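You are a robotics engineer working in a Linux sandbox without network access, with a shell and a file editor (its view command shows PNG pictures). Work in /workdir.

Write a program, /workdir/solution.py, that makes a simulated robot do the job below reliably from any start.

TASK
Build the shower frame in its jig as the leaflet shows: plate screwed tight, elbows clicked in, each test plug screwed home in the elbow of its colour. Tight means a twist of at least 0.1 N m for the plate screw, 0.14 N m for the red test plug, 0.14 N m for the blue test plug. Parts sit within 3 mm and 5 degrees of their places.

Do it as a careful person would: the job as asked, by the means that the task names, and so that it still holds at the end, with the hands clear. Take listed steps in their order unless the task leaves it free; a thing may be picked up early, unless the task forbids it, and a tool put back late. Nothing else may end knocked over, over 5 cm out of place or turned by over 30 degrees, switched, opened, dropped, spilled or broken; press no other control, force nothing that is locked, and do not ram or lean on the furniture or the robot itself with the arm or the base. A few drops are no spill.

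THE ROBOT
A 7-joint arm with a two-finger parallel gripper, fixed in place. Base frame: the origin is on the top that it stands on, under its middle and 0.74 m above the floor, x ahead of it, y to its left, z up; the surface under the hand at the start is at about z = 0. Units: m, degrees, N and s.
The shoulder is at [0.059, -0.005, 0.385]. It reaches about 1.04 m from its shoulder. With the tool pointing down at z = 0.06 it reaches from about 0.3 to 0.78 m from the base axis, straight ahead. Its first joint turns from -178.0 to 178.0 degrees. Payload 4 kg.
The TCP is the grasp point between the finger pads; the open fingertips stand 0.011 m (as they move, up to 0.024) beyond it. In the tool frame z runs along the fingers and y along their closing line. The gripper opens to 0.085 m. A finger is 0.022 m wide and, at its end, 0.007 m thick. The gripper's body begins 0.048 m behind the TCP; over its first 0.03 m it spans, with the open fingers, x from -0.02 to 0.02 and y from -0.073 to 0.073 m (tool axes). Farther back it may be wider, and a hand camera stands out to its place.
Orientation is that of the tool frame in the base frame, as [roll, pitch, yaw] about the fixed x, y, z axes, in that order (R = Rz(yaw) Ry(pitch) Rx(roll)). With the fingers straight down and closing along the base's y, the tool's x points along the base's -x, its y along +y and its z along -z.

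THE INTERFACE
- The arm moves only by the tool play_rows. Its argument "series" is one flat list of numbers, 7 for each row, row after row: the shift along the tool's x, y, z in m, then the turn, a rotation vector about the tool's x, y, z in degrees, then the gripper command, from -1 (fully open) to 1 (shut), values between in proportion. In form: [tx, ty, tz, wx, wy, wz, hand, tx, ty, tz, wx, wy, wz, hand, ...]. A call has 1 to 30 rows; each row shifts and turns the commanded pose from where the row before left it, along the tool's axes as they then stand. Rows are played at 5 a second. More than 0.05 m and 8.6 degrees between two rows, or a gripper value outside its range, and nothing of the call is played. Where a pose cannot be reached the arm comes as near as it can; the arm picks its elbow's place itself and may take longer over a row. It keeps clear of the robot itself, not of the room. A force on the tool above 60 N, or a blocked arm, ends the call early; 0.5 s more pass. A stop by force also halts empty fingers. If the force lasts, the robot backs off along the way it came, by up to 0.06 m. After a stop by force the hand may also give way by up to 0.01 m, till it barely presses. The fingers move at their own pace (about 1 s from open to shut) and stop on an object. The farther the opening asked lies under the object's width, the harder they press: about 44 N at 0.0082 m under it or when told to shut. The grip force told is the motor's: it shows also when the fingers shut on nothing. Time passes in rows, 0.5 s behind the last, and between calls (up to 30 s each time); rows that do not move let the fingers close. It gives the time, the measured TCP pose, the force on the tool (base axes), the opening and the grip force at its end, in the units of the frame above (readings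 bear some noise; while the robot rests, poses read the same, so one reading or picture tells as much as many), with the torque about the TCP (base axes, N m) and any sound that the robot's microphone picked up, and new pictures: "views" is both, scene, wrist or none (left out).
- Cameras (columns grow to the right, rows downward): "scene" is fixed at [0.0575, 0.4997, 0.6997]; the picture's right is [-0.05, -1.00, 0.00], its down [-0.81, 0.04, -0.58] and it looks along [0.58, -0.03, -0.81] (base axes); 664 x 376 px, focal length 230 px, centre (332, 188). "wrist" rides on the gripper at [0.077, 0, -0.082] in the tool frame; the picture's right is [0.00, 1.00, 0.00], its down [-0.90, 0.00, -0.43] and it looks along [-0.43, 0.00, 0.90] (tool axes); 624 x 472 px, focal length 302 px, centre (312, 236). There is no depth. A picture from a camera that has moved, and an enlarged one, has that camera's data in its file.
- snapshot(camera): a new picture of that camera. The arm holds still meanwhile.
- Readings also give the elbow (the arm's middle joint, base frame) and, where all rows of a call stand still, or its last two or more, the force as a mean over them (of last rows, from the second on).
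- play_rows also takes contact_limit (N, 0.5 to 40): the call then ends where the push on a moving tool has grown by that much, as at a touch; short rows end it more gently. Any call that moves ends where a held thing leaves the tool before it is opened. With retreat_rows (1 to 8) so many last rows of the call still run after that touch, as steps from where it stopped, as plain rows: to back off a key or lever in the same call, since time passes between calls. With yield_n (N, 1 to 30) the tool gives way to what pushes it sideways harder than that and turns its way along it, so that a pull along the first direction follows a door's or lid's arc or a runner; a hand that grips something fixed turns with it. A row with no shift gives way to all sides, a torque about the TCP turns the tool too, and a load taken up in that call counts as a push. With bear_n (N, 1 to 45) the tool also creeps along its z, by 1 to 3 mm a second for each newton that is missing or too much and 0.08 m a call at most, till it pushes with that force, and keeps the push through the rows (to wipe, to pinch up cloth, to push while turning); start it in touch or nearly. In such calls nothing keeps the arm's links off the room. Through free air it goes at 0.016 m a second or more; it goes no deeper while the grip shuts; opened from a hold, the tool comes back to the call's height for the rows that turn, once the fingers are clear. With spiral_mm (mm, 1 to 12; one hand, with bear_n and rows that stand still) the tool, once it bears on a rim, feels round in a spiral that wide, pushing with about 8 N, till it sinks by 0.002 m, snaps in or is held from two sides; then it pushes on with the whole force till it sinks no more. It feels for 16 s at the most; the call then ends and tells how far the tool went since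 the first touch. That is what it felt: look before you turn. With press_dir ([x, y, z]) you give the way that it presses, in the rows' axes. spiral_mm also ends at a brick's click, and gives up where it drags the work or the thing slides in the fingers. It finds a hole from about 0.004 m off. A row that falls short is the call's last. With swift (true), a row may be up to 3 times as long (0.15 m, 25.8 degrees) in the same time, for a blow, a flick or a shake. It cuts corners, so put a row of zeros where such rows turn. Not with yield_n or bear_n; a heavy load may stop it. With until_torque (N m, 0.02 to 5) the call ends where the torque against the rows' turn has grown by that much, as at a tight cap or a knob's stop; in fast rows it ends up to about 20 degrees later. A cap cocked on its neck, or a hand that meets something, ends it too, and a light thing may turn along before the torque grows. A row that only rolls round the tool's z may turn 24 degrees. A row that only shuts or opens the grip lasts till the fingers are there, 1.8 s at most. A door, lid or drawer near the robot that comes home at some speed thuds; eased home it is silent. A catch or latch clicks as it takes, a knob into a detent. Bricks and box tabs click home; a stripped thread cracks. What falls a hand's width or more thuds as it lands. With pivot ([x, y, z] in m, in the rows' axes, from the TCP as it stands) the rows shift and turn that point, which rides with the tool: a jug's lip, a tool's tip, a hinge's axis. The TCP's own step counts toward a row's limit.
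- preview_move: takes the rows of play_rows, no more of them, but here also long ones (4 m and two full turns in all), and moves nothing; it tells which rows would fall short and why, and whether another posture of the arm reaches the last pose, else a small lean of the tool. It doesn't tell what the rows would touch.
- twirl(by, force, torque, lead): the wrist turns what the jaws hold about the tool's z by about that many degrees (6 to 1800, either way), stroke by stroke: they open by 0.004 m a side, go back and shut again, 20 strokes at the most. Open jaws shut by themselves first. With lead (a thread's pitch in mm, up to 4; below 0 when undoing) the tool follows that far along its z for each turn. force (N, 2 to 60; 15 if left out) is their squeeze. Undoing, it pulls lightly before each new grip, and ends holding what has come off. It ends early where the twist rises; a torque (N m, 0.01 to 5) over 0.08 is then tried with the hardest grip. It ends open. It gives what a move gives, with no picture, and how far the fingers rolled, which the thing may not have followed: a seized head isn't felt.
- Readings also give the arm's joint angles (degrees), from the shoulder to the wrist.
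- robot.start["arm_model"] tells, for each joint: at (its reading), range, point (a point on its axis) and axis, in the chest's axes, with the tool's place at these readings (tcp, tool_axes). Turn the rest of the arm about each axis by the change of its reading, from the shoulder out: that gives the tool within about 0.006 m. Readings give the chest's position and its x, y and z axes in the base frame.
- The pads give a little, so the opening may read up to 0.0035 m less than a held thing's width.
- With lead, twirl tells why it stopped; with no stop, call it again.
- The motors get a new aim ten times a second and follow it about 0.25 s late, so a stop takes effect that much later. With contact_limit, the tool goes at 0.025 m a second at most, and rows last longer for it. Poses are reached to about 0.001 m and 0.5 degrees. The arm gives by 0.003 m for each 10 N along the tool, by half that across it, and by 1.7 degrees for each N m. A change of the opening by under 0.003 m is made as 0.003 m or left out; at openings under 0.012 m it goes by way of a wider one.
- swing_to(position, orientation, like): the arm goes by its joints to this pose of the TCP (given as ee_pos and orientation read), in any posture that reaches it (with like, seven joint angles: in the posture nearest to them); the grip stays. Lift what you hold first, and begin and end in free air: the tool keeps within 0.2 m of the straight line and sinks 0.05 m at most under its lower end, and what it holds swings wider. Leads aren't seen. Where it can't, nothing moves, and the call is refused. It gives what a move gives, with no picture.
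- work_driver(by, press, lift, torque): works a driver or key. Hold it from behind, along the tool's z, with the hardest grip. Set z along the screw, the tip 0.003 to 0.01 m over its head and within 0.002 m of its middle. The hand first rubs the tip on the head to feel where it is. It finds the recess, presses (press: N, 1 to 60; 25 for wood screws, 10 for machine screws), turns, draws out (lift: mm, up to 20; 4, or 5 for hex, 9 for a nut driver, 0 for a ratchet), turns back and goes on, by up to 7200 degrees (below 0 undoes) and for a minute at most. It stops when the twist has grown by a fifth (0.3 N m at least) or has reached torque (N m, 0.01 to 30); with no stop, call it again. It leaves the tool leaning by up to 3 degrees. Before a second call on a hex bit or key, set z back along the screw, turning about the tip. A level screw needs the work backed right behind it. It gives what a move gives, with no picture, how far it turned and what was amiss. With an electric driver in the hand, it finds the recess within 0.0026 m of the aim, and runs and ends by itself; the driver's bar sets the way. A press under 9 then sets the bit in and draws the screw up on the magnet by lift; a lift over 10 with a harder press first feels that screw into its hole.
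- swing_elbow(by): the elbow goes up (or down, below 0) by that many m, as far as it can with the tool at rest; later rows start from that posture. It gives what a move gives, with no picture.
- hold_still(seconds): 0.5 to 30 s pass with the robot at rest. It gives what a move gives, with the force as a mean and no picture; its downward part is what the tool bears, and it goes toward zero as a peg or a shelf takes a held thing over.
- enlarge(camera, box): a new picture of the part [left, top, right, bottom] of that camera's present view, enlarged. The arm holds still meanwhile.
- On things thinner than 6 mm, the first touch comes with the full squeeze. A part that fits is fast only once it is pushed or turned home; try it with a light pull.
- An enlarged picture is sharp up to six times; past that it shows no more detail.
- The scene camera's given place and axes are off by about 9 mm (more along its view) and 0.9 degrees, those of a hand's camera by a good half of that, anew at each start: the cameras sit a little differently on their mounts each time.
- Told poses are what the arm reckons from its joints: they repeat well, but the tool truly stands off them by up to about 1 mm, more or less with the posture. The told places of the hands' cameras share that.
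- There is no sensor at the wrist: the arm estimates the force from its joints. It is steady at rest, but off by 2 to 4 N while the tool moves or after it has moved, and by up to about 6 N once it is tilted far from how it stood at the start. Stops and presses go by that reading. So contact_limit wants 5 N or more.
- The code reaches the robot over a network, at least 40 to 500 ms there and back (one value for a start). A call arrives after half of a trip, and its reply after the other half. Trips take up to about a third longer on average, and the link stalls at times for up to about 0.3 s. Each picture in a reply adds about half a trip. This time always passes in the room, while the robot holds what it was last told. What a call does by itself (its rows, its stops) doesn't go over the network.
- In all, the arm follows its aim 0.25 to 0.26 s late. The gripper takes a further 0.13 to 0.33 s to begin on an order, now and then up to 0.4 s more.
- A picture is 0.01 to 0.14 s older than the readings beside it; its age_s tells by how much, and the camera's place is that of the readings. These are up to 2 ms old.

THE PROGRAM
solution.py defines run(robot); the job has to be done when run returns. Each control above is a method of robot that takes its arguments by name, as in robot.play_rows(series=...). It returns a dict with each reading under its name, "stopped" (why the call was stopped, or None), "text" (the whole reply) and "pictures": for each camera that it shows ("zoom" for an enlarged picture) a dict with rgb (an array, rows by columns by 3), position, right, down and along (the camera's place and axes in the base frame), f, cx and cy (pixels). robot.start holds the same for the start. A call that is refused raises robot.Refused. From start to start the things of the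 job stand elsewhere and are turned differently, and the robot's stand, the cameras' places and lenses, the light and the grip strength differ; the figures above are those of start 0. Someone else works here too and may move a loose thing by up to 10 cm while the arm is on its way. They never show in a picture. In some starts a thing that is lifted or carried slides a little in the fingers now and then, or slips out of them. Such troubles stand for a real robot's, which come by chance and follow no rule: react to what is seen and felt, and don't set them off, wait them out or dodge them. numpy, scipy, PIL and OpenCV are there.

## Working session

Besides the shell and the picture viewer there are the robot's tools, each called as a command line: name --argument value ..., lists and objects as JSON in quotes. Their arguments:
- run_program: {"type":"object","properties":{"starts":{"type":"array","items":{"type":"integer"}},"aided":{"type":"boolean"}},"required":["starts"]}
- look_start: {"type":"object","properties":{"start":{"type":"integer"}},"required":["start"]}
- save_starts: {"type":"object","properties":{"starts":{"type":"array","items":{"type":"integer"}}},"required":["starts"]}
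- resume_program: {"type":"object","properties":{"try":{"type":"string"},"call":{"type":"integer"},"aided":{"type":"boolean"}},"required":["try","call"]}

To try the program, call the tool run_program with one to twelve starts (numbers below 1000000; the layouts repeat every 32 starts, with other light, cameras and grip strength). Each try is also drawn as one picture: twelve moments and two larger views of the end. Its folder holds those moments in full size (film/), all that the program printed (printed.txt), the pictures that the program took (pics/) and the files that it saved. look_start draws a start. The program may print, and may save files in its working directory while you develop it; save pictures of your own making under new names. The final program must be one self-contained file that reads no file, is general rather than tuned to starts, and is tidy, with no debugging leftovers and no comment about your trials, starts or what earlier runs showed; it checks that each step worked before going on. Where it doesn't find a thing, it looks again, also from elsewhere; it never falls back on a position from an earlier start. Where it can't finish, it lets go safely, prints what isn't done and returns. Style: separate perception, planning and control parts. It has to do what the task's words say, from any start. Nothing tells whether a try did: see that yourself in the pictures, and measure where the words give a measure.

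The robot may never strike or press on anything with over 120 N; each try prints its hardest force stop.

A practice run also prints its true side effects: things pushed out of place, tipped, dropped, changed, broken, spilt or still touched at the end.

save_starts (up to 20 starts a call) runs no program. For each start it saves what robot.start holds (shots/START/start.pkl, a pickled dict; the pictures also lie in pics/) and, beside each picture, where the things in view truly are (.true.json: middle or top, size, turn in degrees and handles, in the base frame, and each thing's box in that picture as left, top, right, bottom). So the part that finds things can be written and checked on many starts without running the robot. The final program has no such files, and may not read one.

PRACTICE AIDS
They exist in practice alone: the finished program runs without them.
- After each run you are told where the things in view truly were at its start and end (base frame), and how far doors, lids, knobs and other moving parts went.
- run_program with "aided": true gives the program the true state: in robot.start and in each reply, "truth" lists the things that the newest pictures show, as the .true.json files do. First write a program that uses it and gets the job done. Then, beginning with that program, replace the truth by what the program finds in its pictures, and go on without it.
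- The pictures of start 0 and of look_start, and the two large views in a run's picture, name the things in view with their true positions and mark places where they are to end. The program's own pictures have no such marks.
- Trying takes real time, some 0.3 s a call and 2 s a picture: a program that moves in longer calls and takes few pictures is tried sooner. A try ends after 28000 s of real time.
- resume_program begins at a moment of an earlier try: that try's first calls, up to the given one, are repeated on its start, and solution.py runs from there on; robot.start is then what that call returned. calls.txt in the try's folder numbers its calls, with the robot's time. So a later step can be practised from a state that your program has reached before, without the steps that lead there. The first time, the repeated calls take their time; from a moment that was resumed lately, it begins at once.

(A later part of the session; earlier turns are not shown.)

```bash
cd /workdir; cat src/33_tumbled.py src/34_scene.py; cat dev/hook.py dev/inject.py
```

```text
# -----------------------------------------------------------------------------
# Finding a thing that has tumbled: the room that its colours fill in all views
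# -----------------------------------------------------------------------------

COLOUR_TABLE = (18, 56, 48)


def colour_cells(rgb):
    """The cell of a coarse table of colours that each pixel falls in."""
    red, green, blue = np.moveaxis(np.log(rgb.astype(np.float32) + 8), -1, 0)
    parts = (green - 2) * 5, (red - green) * 16 + 20, (blue - green) * 16 + 24
    return np.ravel_multi_index([part.astype(int) for part in parts], COLOUR_TABLE, mode="clip")


def palette(cells):
    """How common each cell of the table of colours is among some pixels."""
    counts = np.bincount(cells, minlength=np.prod(COLOUR_TABLE)).reshape(COLOUR_TABLE)
    return ndimage.gaussian_filter(counts / max(len(cells), 1), (1.5, 1, 1)).ravel() + 1e-6


def palette_of(shape, pose, views, others):
    points, cells = apply(pose, shape.filling), []
    for view in views:
        columns, rows = view.project(points[view.shows(points, others)])[0].round().astype(int).T
        cells.append(colour_cells(view.rgb[rows, columns]))
    return palette(np.concatenate(cells))


def backdrop(view, bodies, level, step):
    """For every step-th pixel, which body it should show (-1: the bench) and how deep that lies."""
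    rows, columns = np.mgrid[:view.size[1]:step, :view.size[0]:step]
    rays, eye = view.rays(np.c_[columns.ravel(), rows.ravel()]) @ view.pose[:3, :3].T, view.pose[:3, 3]
    label, depth = np.full(len(rays), -1), (level - eye[2]) / rays[:, 2].clip(max=-1e-3)
    for number, (shape, pose) in enumerate(bodies):
        entry = shape.entry(apply(inv(pose), eye), rays @ pose[:3, :3])
        label[entry < depth] = number
        depth = np.minimum(depth, entry)
    return label.reshape(rows.shape), depth.reshape(rows.shape) * (view.open_pixels()[::step, ::step] > 0)


class Hull:
    """For each cell of the room round a point, how well the views agree that a thing's colours fill it."""

    STEP = 3

    def __init__(self, views, colours, bodies, level, centre, span, cell=4 * MM):
        self.cell = cell
        self.low = np.r_[np.subtract(centre, span), level - 2 * self.cell]
        self.counts = np.r_[[round(2 * span / self.cell)] * 2, round(0.176 / self.cell)]
        backdrops = [backdrop(view, bodies, level, self.STEP) for view in views]
        seen = np.array([colour_cells(view.rgb[::self.STEP, ::self.STEP]) for view in views])
        labels, depths = (np.array(part) for part in zip(*backdrops))
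        votes = np.zeros(seen.shape, np.float32)
        for label in np.unique(labels):
            here = (labels == label) & (depths > 0)
            votes[here] = np.log(colours / palette(seen[here]))[seen[here]].clip(-4, 1.5) / 1.5

        def filling(cells):
            total, count = 0, 0
            for view, vote, depth in zip(views, votes, depths):
                pixels, distance = view.project(cells)
                at = pixels[:, ::-1].T / self.STEP
                free = distance < ndimage.map_coordinates(depth, at, order=0) + cell
                total, count = total + ndimage.map_coordinates(vote, at, order=1) * free, count + free
            fill = np.where(cells[:, 2] < level, -3, total / np.maximum(count, 2) - 0.3 * (count < 2))
            for shape, pose in bodies:
                local = apply(inv(pose), cells)
                inside = np.all((local > shape.bounds[0]) & (local < shape.bounds[1]), axis=1)
                inside[inside] = shape.distance(local[inside]) < -MM
                fill[inside] = -3
            return fill

        count = np.prod(self.counts)
        self.fill = np.concatenate([filling(self.places(part)) for part in np.array_split(np.arange(count), 20)])

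    def places(self, numbers):
        return self.low + (np.transpose(np.unravel_index(numbers, self.counts)) + 0.5) * self.cell

    def likeliest(self, shape, allowed=None):
        """The cells that a shape most likely fills, the best first."""
        volume = np.prod(np.ptp(shape.bounds, axis=0)) / self.cell ** 3
        smooth = ndimage.gaussian_filter(self.fill.reshape(self.counts).clip(-1), np.clip(volume ** (1 / 3) / 8, 1, 2))
        if allowed:
            smooth[~allowed(self.places(np.arange(0, smooth.size, self.counts[2]))).reshape(self.counts[:2])] = -3
        return self.places(np.argsort(-smooth.ravel())[:int(volume) + 20])

    def score(self, points, rotations, middles):
        """How well a cloud of points fits at many poses; what lies lower counts a little more."""
        placed = points @ rotations.transpose(0, 2, 1) + middles[:, None]
        index = np.moveaxis(((placed - self.low) / self.cell).astype(np.int32), -1, 0)
        return self.fill[np.ravel_multi_index(index, self.counts, mode="clip")].mean(1) - 4 * middles[:, 2]

    def poses(self, shape):
        """A likely pose for each side that the shape may lie on, and for each of these the other way round."""
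        random, middle = np.random.default_rng(0), shape.filling.mean(0)
        points = shape.filling - middle
        sizes = np.array([np.delete(points, axis, 1).std(0).max() for axis in range(3)])
        likely = self.likeliest(shape)
        for up in (EZ, EY, -EY, -EZ) + (EX, -EX) * bool(sizes.max() < 2 * sizes.min()):
            headings = random.uniform(-180, 180, 12000)
            rotations = Rotation.from_euler("z", headings[:, None], degrees=True).as_matrix() @ stood_on(up)[:3, :3]
            middles = random.choice(likely, len(headings)) + random.normal(0, 6 * MM, (len(headings), 3))
            scores = np.concatenate([self.score(points[:80], rotations[i:i + 1000], middles[i:i + 1000])
                                     for i in range(0, len(headings), 1000)])
            for side in SIDES:
                best = np.argmax(scores - 9 * (side * wrap(headings - headings[scores.argmax()] + 90) < 0))
                rotation, place = rotations[best], middles[best]
                for spread in np.geomspace(8 * MM, 1.5 * MM, 16):
                    steps = random.normal(0, spread, (200, 6)) * (random.random((200, 6)) < 0.5)
                    steps[0] = 0
                    turned = rotation @ Rotation.from_rotvec(0.4 * steps[:, 3:] / sizes).as_matrix()
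                    best = self.score(points, turned, place + steps[:, :3]).argmax()
                    rotation, place = turned[best], place + steps[best, :3]
                pose = shift(*(place - rotation @ middle))
                pose[:3, :3] = rotation
                yield pose


class Thing:
    """Something on the bench, with its pose as last seen."""

    def __init__(self, name, shape, pattern=None, yaws=(0,), slack=(8, 6, 3), spins=(0,), sure=0.38):
        self.name, self.shape, self.pattern, self.yaws, self.spins = name, shape, pattern, yaws, spins
        self.sure = sure
        self.slack = (slack[0] * MM, slack[1] * MM, 0, 0, 0, slack[2])
        self.pose = self.marks = self.colours = None
        self.size = float(np.ptp(shape.bounds, axis=0).max())
        self.lost = self.riding = False

    @property
    def middle(self):
        return apply(self.pose, np.mean(self.shape.bounds, axis=0))


class Scene:
    """Where the jig, the kit and the things round them are."""

    def __init__(self):
        def board(name, shape, x, y, z, step):
            return Thing(name, shape, wood_pattern(x, y, z), range(-90, 90, step), (12, 7, step + 1))

        self.level, self.bench_colour = 0.0, None
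        self.room, self.pedestal = room_shape(), pedestal_shape()
        self.jig = board("jig", jig_shape(), 128, 182, 15, 3)
        self.stand = board("screw stand", stand_shape(), 40, 18, 15, 8)
        self.leaflet = Thing("leaflet", leaflet_shape(), leaflet_pattern(), range(-90, 90, 2), (8, 20, 2))
        self.driver = Thing("screwdriver", driver_shape(), driver_pattern(), range(0, 360, 4), (3, 5, 6), (0, 180), 0.25)
        self.clip_noggin = board("clip noggin", with_clips(noggin_shape()), 170, 22.5, 32, 2)
        self.drilled_noggin = board("drilled noggin", with_inserts(noggin_shape()), 170, 22.5, 32, 2)
        self.clip_noggin.marks, self.drilled_noggin.marks = with_clips(Shape()), with_inserts(Shape())
        self.studs = [board(f"{which} stud", stud_shape(), 110, 19, 55, 3) for which in ("first", "second")]
        self.plate = Thing("mixer plate", plate_shape(), plate_pattern(), range(0, 360, 2), (5, 5, 3))
        self.elbows = {colour: Thing(f"{colour} elbow", elbow_shape(), elbow_pattern(colour), range(0, 360, 3))
                       for colour in COLOURS}
        self.plugs = {colour: Thing(f"{colour} test plug", plug_shape(), plug_pattern(colour), slack=(6, 6, 14),
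                                    spins=range(0, 180, 20)) for colour in COLOURS}
        self.screws = [Thing(f"{which} plate screw", screw_shape()) for which in ("first", "second")]
        self.things = [self.jig, self.leaflet, self.drilled_noggin, self.clip_noggin, *self.studs, self.stand,
                       self.plate, *self.elbows.values(), *self.plugs.values(), self.driver, *self.screws]

    def bodies(self, *without):
        """The (shape, pose) pairs of what stands on the bench."""
        return [(self.pedestal, np.eye(4))] + [(thing.shape, thing.pose) for thing in self.things
                                               if thing.pose is not None and not thing.riding and thing not in without]

    def loose_near(self, thing, distance):
        """The other things that lie loose on the bench within a distance of one, but for the screws."""
        return [other for other in self.things
                if other not in (thing, self.jig, self.leaflet, *self.screws) and other.pose is not None and not other.riding
                and apply(other.pose, other.shape.probes)[:, 2].min() < self.level + 8 * MM
                and other.shape.distance(apply(inv(other.pose), [thing.middle]))[0] < distance]

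    def chart(self, views, centre=(0.3, 0.05), span=(0.65, 0.9)):
        chart = Chart(views, self.level, np.subtract(centre, span), np.add(centre, span))
        self.bench_colour = chart.balance(self.bench_colour)
        return chart

    def on_bench(self, spots, margin=0.0):
        """Which spots lie on the bench, and not under the robot's own foot."""
        if self.jig.pose is None:
            return np.linalg.norm(spots, axis=1) < 0.6
        x, y, _ = apply(inv(self.jig.pose), np.insert(spots, 2, 0, axis=1)).T
        return ((x > margin - 0.4) & (x < 0.41 - margin) & (np.abs(y) < 0.66 - margin)
                & (self.pedestal.distance(np.insert(spots, 2, 0.05, axis=1)) > 0.015))

    def vacant(self, spots, *without, margin=0.0):
        """Which spots lie on the bench and under none of the known things."""
        vacant = self.on_bench(spots, margin)
        for shape, pose in self.bodies(*without)[1:]:
            local = apply(inv(pose), np.insert(spots, 2, 0, axis=1))[:, :2]
            vacant &= np.any((local < shape.bounds[0][:2]) | (local > shape.bounds[1][:2]), axis=1)
        return vacant

    def search(self, chart, thing, sure=0.0):
        """Looks for a thing on a chart and keeps the pose at which its edges show best."""
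        matches = chart.match(thing.pattern, thing.yaws, lambda spots: self.vacant(spots, thing), 4)
        others = self.bodies(thing)
        fits = [fit(thing.shape, pose @ turn(EZ, spin), chart.views, thing.slack, others)
                for score, pose in matches if score > 0.6 * matches[0][0] for spin in thing.spins]
        fits = [found for found in fits if found.merit > max(sure, thing.sure)]
        if thing.marks:
            fits = [fit(thing.marks, found.pose, chart.views, np.zeros(6), others) for found in fits]
            fits = [found for found in fits if found.support > 0.3]
        thing.pose = max(fits, key=lambda found: found.support).pose if fits else None
        if thing.pose is not None and thing.colours is None:
            thing.colours = palette_of(thing.shape, thing.pose, chart.views, others)
        return thing.pose is not None

    def guess(self, views, thing, centre, span):
        """About where round a point the views show a thing's colours."""
        hull = Hull(views, thing.colours, self.bodies(thing), self.level, centre, span, span / 50)
        cells = hull.likeliest(thing.shape, lambda cells: self.on_bench(cells[:, :2]))
        return cells[np.linalg.norm(cells - cells[0], axis=1) < thing.size].mean(0)

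    def search_anyhow(self, views, thing, centre, span):
        """Looks round a point for a thing that may lie on any side, and on top of other things."""
        on_foot = [thing.pose] if self.search(self.chart(views, centre, (span + 0.1, span + 0.1)), thing) else []
        if self.search_from(views, thing, on_foot, 0.7):
            return True
        hull = Hull(views, thing.colours, self.bodies(thing), self.level, centre, span)
        return self.search_from(views, thing, [*on_foot, *hull.poses(thing.shape)], thing.sure + 0.1)

    def search_from(self, views, thing, poses, sure):
        """Fits a thing freely, starting from each of some rough poses, and keeps the best if that is good enough."""
        others, middle = self.bodies(thing), thing.shape.filling.mean(0)
        levers = np.linalg.norm(np.cross(np.eye(3)[:, None], thing.shape.probes - middle), axis=2).max(1)
        slack = np.r_[8 * MM, 8 * MM, 8 * MM, np.minimum(20, np.degrees(8 * MM / levers))]

        def settled(pose, scale, effort):
            return fit(thing.shape, pose, views, scale * slack, others, pose @ shift(*middle), effort=effort)

        rough = sorted((settled(pose, 1, 120000) for pose in poses), key=lambda found: found.merit)[-3:]
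        fits = [settled(settled(found.pose, 0.6, 120000).pose, 0.2, 9000) for found in rough]
        best = max(fits, key=lambda found: found.merit, default=None)
        thing.pose = best.pose if best and best.merit > sure else None
        return thing.pose is not None

    def specks(self, chart):
        """Spots on a chart at which a screw may lie, the likeliest first."""
        def allowed(spots):
            return self.vacant(spots, *self.screws) & (self.pedestal.distance(np.insert(spots, 2, 0.07, axis=1)) > 0.02)

        return chart.specks(self.bodies(*self.screws), allowed, 8)

    def search_screw(self, screw, point, views):
        """Looks for a screw that lies near a point."""
        others, slack = self.bodies(screw), (9 * MM, 9 * MM, 0, 0, 0, 11)
        starts = [lying_screw(*point, yaw) @ shift(z=5 * MM) for yaw in range(0, 360, 20)]
        found = max((fit(screw.shape, pose, views, slack, others, shift(*point)) for pose in starts),
                    key=lambda found: found.merit)
        screw.pose = found.pose if found.merit > screw.sure else None
        return screw.pose is not None
# ---- development harness (never part of the final program)
import pickle, sys, traceback, os, time, base64, zlib
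np.set_printoptions(suppress=True, linewidth=200, precision=2)
RESUME = None
STOP = None
def log(*a):
    with open('log.txt', 'a') as f: f.write(' '.join(map(str, a)) + '\n')
def show(p):
    return f"({p[0,3]*1e3:.1f} {p[1,3]*1e3:.1f} {p[2,3]*1e3:.1f} y{heading(p[:3,0]):.2f} t{angle_between(p[:3,2],EZ):.1f})"
class Spy:
    def __init__(s, robot): s._r = robot; s.start = robot.start; s.Refused = robot.Refused; s.n = 0; s.truth = []
    def __getattr__(s, name):
        def f(**k):
            s.n += 1
            try: r = getattr(s._r, name)(**k)
            except s.Refused as e: log(f'  #{s.n} {name} REFUSED', k, e); s.n -= 1; raise
            if r.get('truth'): s.truth = r['truth']
            if 'ee_pos' in r:
                o = {a: np.round(b).astype(int).tolist() if a == 'like' else b for a, b in k.items() if a not in ('series', 'position', 'orientation')}
                extra = [l for l in r['text'].splitlines() if l.split(':')[0] not in KNOWN]
                log(f"  #{s.n} {name} {len(k.get('series', []))//7} {o or ''} t{r['time_s']} {np.round(np.array(r['ee_pos'])*1e3,1).tolist()} {r['orientation']} F{r['force']} T{r['torque']} w{r['gripper_width']*1e3:.1f} g{r['gripper_force']:.0f} q{np.round(r['joint angles']).astype(int).tolist()} ez{r['elbow'][2]:.2f}", *extra)
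            elif 'heard' in r or 'heard' in r.get('text', ''): log(f'  #{s.n} {name} heard', r.get('heard'))
            return r
        return f
KNOWN = {'stops so far','time_s','ee_pos','orientation','force','mean force','torque','gripper_width','gripper_force','joint angles','elbow','chest position','chest axes',"joints allow a turn about the tool's z of"}
_fit = fit; FITS = [0]; B = [None]
def fit(shape, pose, views, slack, others=(), frame=None, free=False, effort=9000):
    r = _fit(shape, pose, views, slack, others, frame, free, effort)
    who = sys._getframe(1).f_code.co_name
    if not free and who not in ('<genexpr>', '<listcomp>', 'settled', 'search'):
        name = ([t.name for t in B[0].scene.things if t.shape is shape] + ['?'])[0]
        d = inv(pose) @ r.pose; FITS[0] += 1
        if who == 'look_round': log(f' round {name} s{r.support:.2f} n{r.count}')
        elif len(views) < 5 and r.support > 0.15 or who in ('refit', 'weigh_up'):
            log(f" fit{FITS[0]} {who} {name} s{r.support:.2f} n{r.count} {show(r.pose)} d{d[:3,3]*1e3}{np.degrees(rotvec(d))}")
            pickle.dump((name, pose, r.pose, [(v.picture, v.tool, v.opening, v.load and (v.load.thing.name, v.load.hold)) for v in views], B[0].camera.mount, slack, frame,
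                         {t.name: t.pose for t in B[0].scene.things}), open(f'fit{FITS[0]:03d}.pkl', 'wb'))
    return r
_weigh = Handler.weigh_up
def weigh_up(s, view):
    before = s.load.hold
    try: _weigh(s, view)
    finally:
        FITS[0] += 1; t = s.load.thing; d = inv(before) @ s.load.hold; r = _fit(t.shape, view.tool @ s.load.hold, [view], np.zeros(6))
        log(f" fit{FITS[0]} weigh {t.name} s{r.support:.2f} n{r.count} d{d[:3,3]*1e3}{np.degrees(rotvec(d))}")
        pickle.dump((t.name, view.tool @ before, view.tool @ s.load.hold, [(view.picture, view.tool, view.opening, None)], s.camera.mount, None, None, {}), open(f'fit{FITS[0]:03d}.pkl', 'wb'))
Handler.weigh_up = weigh_up
_print = print
def print(*a): log('!!!', *a); _print(*a)
_same = looks_the_same
def looks_the_same(*a):
    r = _same(*a); log('  same', r); return r
_hunt = Looker.hunt; HUNTS = [0]
def truth_of(spy, thing):
    return [f"{t['name']} {t['centre']} {t['yaw']} t{t['tilt']};" for t in spy.truth if t['name'].split()[-1] in thing.name or 'tail' in t['name'] and 'elbow' in thing.name]
def hunt(s, thing):
    log(' hunt', thing.name, thing.pose is not None and show(thing.pose))
    try: _hunt(s, thing)
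    finally: log('  truth', *truth_of(s.arm.robot, thing))
    log(' found', show(thing.pose), 'middle', thing.middle * 1e3)
Looker.hunt = hunt
def dump_views(kind, scene, thing, views, *args):
    HUNTS[0] += 1; log(f'  {kind} hunt{HUNTS[0]:02d}', *args)
    pickle.dump((kind, thing.name, args, [(v.picture, v.tool, v.opening) for v in views], views[0].camera.mount, {t.name: t.pose for t in scene.things},
                 scene.level, scene.bench_colour, thing.colours, B[0].arm.robot.truth), open(f'hunt{HUNTS[0]:02d}.pkl', 'wb'))
def spy_on(kind):
    old = getattr(Scene, kind)
    def new(s, views, thing, *args):
        dump_views(kind, s, thing, views, *args); t = time.process_time(); r = old(s, views, thing, *args); log('   ->', r, f'cpu {time.process_time() - t:.0f}'); return r
    setattr(Scene, kind, new)
spy_on('guess'); spy_on('search_anyhow')
def save_state(b, spy, i):
    st = dict(n=spy.n, i=i, mount=b.camera.mount, aim=b.arm.aim, order=b.arm.order, reach=b.reach.__dict__,
              things=[(t.name, t.pose, (t.riding, t.lost, t.colours)) for t in b.scene.things], studs=[t.name for t in b.scene.studs],
              scene={k: getattr(b.scene, k) for k in ('level', 'bench_colour')}, lens=b.first_picture, specks=b.specks,
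              load=b.load and (b.load.thing.name, b.load.hold, b.load.width),
              overview=[(v.picture, v.tool, v.opening) for v in b.overview])
    pickle.dump(st, open(f'state{i:02d}.pkl', 'wb'))
def run(robot):
    spy = Spy(robot); first = 0
    if RESUME:
        st = pickle.load(open(RESUME, 'rb'))
        Reach.__init__ = lambda s, start: s.__dict__.update(st['reach'])
        spy.start = dict(robot.start, pictures={'wrist': st['lens']})
    b = B[0] = Builder(spy)
    if RESUME:
        spy.n, first = st['n'], st['i']; b.camera.mount, b.arm.aim, b.arm.order = st['mount'], st['aim'], st['order']
        by = {t.name: t for t in b.scene.things}
        for n, p, ip in st['things']:
            by[n].pose = p
            if ip: by[n].riding, by[n].lost, by[n].colours = ip
        b.scene.studs = [by[n] for n in st['studs']]; b.scene.__dict__.update(st['scene'])
        b.overview = [View(p, T, w, b.camera) for p, T, w in st['overview']]
        b.specks = st.get('specks', [])
        if st['load']: b.load = Load(by[st['load'][0]], *st['load'][1:])
    try:
        for i, (name, step) in enumerate(b.steps()):
            if i < first: continue
            if i: save_state(b, spy, i)
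            if i == STOP: break
            log(f'=== {i} {name} (call {spy.n}, cpu {time.process_time():.0f})'); ok = b.attempt(name, step)
            log(f'  truth', *[f"{t['name']} {t['centre']} {t['yaw']} t{t['tilt']};" for t in spy.truth])
            if not ok: raise Trouble('GAVE UP ' + name)
            if i == 0:
                pickle.dump([(v.picture, v.tool, v.opening) for v in b.overview], open('survey.pkl', 'wb'))
                log('level', b.scene.level, *[f'\n   {t.name} {show(t.pose) if t.pose is not None else None}' for t in b.scene.things])
        else: save_state(b, spy, i + 1); b.withdraw(); _print('BUILT')
    except Exception:
        save_state(b, spy, 99); log(traceback.format_exc()); print(traceback.format_exc().splitlines()[-1])
# ---- development only: lets go of a few parts on their way, to exercise the recovery
_hop = Looker.hop; PLAN = {}
def hop(s, joints):
    if not PLAN:
        rng = np.random.default_rng(int(np.asarray(s.first_picture['rgb'], np.int64).sum()))
        parts = [t for t in s.scene.things if t not in (s.scene.jig, s.scene.leaflet, s.scene.stand, s.scene.driver)]
        PLAN.update({parts[i].name: (rng.uniform(0, 1), rng.normal(0, 1, 3) * (14, 14, 5)) for i in rng.permutation(len(parts))[:DROPS]}, done=None)
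        log('PLAN', list(PLAN))
    if s.load and PLAN.get(s.load.thing.name):
        share, tilt = PLAN[s.load.thing.name]; PLAN[s.load.thing.name] = None; arm = s.arm
        _hop(s, arm.joints + share * (joints - arm.joints))
        goal = shift(z=0.015) @ arm.aim @ twist([0, 0, 0, *np.radians(tilt)])
        if s.planner.is_free([goal, goal], 0.005, arm.opening, s.load): arm.move(goal, 0.02)
        print('DROP', s.load.thing.name, arm.pose[:3, 3], tilt.round()); arm.grip(min(0.085, arm.opening + 0.012)); arm.grip(0)
        return False
    return _hop(s, joints)
Looker.hop = hop
DROPS = 3
```

```bash
cd /workdir; cat dev/ed.py dev/L dev/R dev/t26.py dev/t18.py dev/fake.py dev/build.py; ls; ls tries 2>/dev/null | tail -12
```

```text
class F:
    def __init__(s,p): s.p='/workdir/'+p; s.t=open(s.p).read()
    def rep(s,a,b):
        assert s.t.count(a)==1,(s.t.count(a),a); s.t=s.t.replace(a,b); return s
    def sub(s,a,b,new):
        i=s.t.index(a); j=s.t.index(b,i) if b else len(s.t); s.t=s.t[:i]+new+s.t[j:]; return s
    def __enter__(s): return s
    def __exit__(s,*a):
        if a[0] is None: open(s.p,'w').write(s.t)
#!/bin/bash
# L run from to : compact log
python3 - "$@" <<'P'
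import sys,re,glob
t=open(glob.glob(f'/workdir/runs/{sys.argv[1]}*/log.txt')[0]).read().split('\n'); a,b=sys.argv[2],sys.argv[3] if len(sys.argv)>3 else 'zzz'
on=False
for l in t:
    if l.startswith('=== '+a+' ') or l.startswith('  #'+a[1:]+' ') and a[0]=='c': on=True
    elif l.startswith('=== '+b+' ') or l.startswith('  #'+b[1:]+' ') and b[0]=='c': break
    if on:
        l=re.sub('the force on the tool changed.*got','contact',l); l=l.replace('play_rows','p').replace("'contact_limit': ",'cl').replace(', ',',')
        if len(sys.argv)<=4: l=re.sub(r' q\[.*?\] ez\S+','',l); l=re.sub(r' T\[.*?\]','',l)
        print(l[:420])
P
#!/bin/bash
# R run : troubles, per-step call counts
for d in /workdir/runs/$1*; do echo "${d##*/} $(grep '^===' $d/log.txt | sed 's/=== \([0-9]*\).*call \([0-9]*\),.*/\2/' | awk 'NR>1{printf "%d ", $1-p}{p=$1}') $(grep '^===' $d/log.txt | tail -1 | grep -o 'cpu [0-9]*') sounds: $(grep -o 'heard.\{0,14\}' $d/log.txt | tr -cd 'a-z \n' | sed 's/heard *//' | cut -d' ' -f1 | tr '\n' ' ')"; done
from S import *
st,sc,pl=load_state('039_start138',99); t=sc.studs[1]; print(t.name,t.pose.round(3))
for o in sc.things:
    if o.pose is not None and o is not t and distance_between(t.shape,t.pose,o.shape,o.pose,0.1)<0.1: print(o.name,distance_between(t.shape,t.pose,o.shape,o.pose,0.1))
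rows=[]
for g in tumbled_grasps(t.name):
    tool=g.on(t); e=pl.effort(tool)
    if np.isfinite(e):
        c,rest=pl.righting(t,g.tool,g.width); op=min(g.width+2*g.spares[-1],FULL_OPENING)
        rows.append((c+g.cost+e+2*(1+tool[2,2]),round(g.width*1e3),round(angle_between(tool[:3,2],-EZ)),round(e,1),round(c,1),round(angle_between(rest[:3,2],EZ)),pl.straddles(t,tool,g.width,op),round(pl.room_for(t,tool,g.width,op)*1e3,1),g,rest))
for r in sorted(rows,key=lambda r:r[0])[:40]:
    print(round(r[0],1),*r[1:-2], len(pl.clear_spots(t,r[-1],[r[-2]],t.middle)) if r[6] and r[7]>2 else '', end=' | ')
print()
r=[r for r in sorted(rows,key=lambda r:r[0]) if r[6] and r[7]>2]
import matplotlib; matplotlib.use('Agg')
from fake import *
rng=np.random.default_rng(0)
def random_spot(sc,thing,rest,gap_=0.012):
    while True:
        p=flat(*(sc.jig.pose[:2,3]+rng.uniform((-0.05,-0.5),(0.36,0.5))),sc.level,rng.uniform(0,360))@rest
        if 0.3<np.hypot(*p[:2,3])<0.7 and all(distance_between(thing.shape,p,*b,0.05)>gap_ for b in sc.bodies(thing)): return p
if __name__=='__main__':
  for run in sys.argv[1:]:
    st,sc,pl=load_state(run,1); print(run)
    T=truth(int(run.split('start')[1])); scr=[t for t in T if t['name']=='plate screw']
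    for s,t in zip(sc.screws,scr): s.pose=lying_screw(*t['centre'][:2],sc.level,t['yaw'])
    for s in sc.screws:
        if s.pose is None: s.pose=random_spot(sc,s,lying_screw(0,0,0,0))
    if any(t.pose is None for t in sc.things): print([t.name for t in sc.things if t.pose is None]); continue
    play(Fake(sc,pl,st),say=run=='033_start100')
# kinematic fake robot with perfect perception, to exercise the planner and the flow of steps
from S import *
import traceback
class FakeArm(Arm):
    def __init__(s, pose, reach, b):
        s.order, s.heard, s.aim, s.pose, s.opening, s.stopped, s.reach, s.b = -1.0, [], pose, pose, 0.085, None, reach, b
        s.rows = 0; s.robot = type('R', (), dict(Refused=KeyError)); s.upd(); s.worst = (1, None)
    def upd(s):
        p = s.reach.posture(s.pose, getattr(s, 'joints', None))
        if p is None: raise RuntimeError('out of reach')
        jump = np.abs(p[0] - getattr(s, 'joints', p[0])).max(); s.joints = p[0]
        if jump > 60 or np.abs(p[0][4:]).max() > 170: s.b.notes.append(f'JUMP{jump:.0f} {p[0].round()}')
    def swing(s, goal, joints):
        s.aim = s.pose = goal; s.rows += np.abs(joints - s.joints).max() / 5; s.joints = joints; s.swings = getattr(s, 'swings', 0) + 1; return True
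    def follow(s, poses, rest=0, wary=True, **o):
        for p in poses: s.aim = s.pose = p; s.upd(); s.rows += 1
        return True
    def grip(s, w): s.opening = w
    def picture(s, box=None): return s.b.first_picture
class Fake(Builder):
    def __init__(s, sc, pl, st):
        s.scene, s.planner, s.reach = sc, pl, pl.reach; s.camera = Camera(); s.camera.mount = st['mount']
        s.arm = FakeArm(pl.reach.polar(0.36, 0, 0.36), pl.reach, s); s.first_picture = st['lens']; s.load = None; s.notes = []
    def look(s, *a): return type('V', (), dict(pose=s.arm.pose @ s.camera.mount))
    def refit(s, *a, **k): return True
    def weigh_up(s, v): pass
    def look_round(s, t): s.look_down_at(t.middle, 0.33)
    def check_load(s): pass
    def hunt(s, t):
        s.views_round(t.middle, 0.36, 4); s.views_round(t.middle, 0.19 + 0.45 * t.size, 5, 28); t.lost = False
        s.notes.append('hunt')
    def lift(s, thing, grasp, height):
        s.arm.opening = grasp.width; s.load = Load(thing, inv(s.arm.pose) @ thing.pose, grasp.width); s.arm.move(shift(z=height) @ s.arm.aim)
        s.notes.append(f'lift c{grasp.cost:.1f} e{s.planner.effort(s.arm.pose):.1f}')
    def lower(s, seat, entry, *a, **k):
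        s.arm.move(seat @ inv(s.load.hold)); return seat
    def set_down(s, spot):
        t = s.load.thing; s.travel(shift(z=0.02) @ spot @ inv(s.load.hold)); s.arm.move(spot @ inv(s.load.hold)); s.let_go(); s.notes.append(f'down t{angle_between(t.pose[:3,2],EZ):.0f}')
        if t not in s.scene.screws:
            ups = [EZ, EY, -EY, -EZ, EX, -EX]; up = max(ups, key=lambda u: t.pose[2, :3] @ u)
            R = stood_on(t.pose[:3, :3] @ up) @ t.pose; R[:3, 3] = t.pose[:3, 3]; R[2, 3] += s.scene.level - apply(R, t.shape.probes)[:, 2].min(); t.pose = R
    def square_plate(s): s.look_down_at(s.scene.plate.middle, 0.22)
    def turn_screw(s, t, tight): s.hover_over(t, 0.015, 0.04, 110)
    def click_in(s, c, top):
        e = s.scene.elbows[c]; s.arm.grip(0.019); s.travel(tool_down(e.pose[:3, 3] + (top + 0.036) * EZ, heading(e.pose[:3, 3] - s.reach.shoulder))); return True
    def tighten_plug(s, c):
        for r in (-40, 139): s.hover_over(s.scene.plugs[c], 0.0135, 0.07, r)
import S
_fit = S.fit
def nofit(shape, pose, *a, **k): return Fit(pose, 1, 100)
def play(b, first=1, last=99, say=True):
    S.fit = nofit; ok = True
    for i, (name, step) in enumerate(b.steps()):
        if i < first or i > last: continue
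        t = time.process_time(); b.notes = []; r0 = b.arm.rows
        try: step()
        except Exception as e:
            print('  FAIL', i, name, repr(e), [f.name for f in traceback.extract_tb(e.__traceback__)][1:], b.notes); ok = False; break
        if say or 'JUMP' in str(b.notes) or len(b.notes) > 4 or time.process_time() - t > 20: print('  ', i, name, f'cpu{time.process_time() - t:.0f} rows{b.arm.rows - r0:.0f} sw{b.arm.swings}', b.notes)
    S.fit = _fit
    return ok
"""python dev/build.py [extra.py ...] [NAME=value ...]: src/*.py (+ extras) -> solution.py"""
import glob,sys,pickle
text=''.join(open(f).read() for f in sorted(glob.glob('/workdir/src/*.py')))
for f in sys.argv[1:]:
    if f.startswith('@'):
        run,i=f[1:].split(':'); d=glob.glob(f'/workdir/runs/{run}*')[0]; p=f'{d}/state{int(i):02d}.pkl'
        text+=f'\nRESUME={p!r}\n'; print('try',d.split('/')[-1],'call',pickle.load(open(p,'rb'))['n'])
    elif '=' in f: text+='\n'+f+'\n'
    else: text+='\n\n'+open(f).read()
open('/workdir/solution.py','w').write(text)
compile(text,'solution.py','exec')
dev
pics
runs
shots
solution.py
src
start0
```

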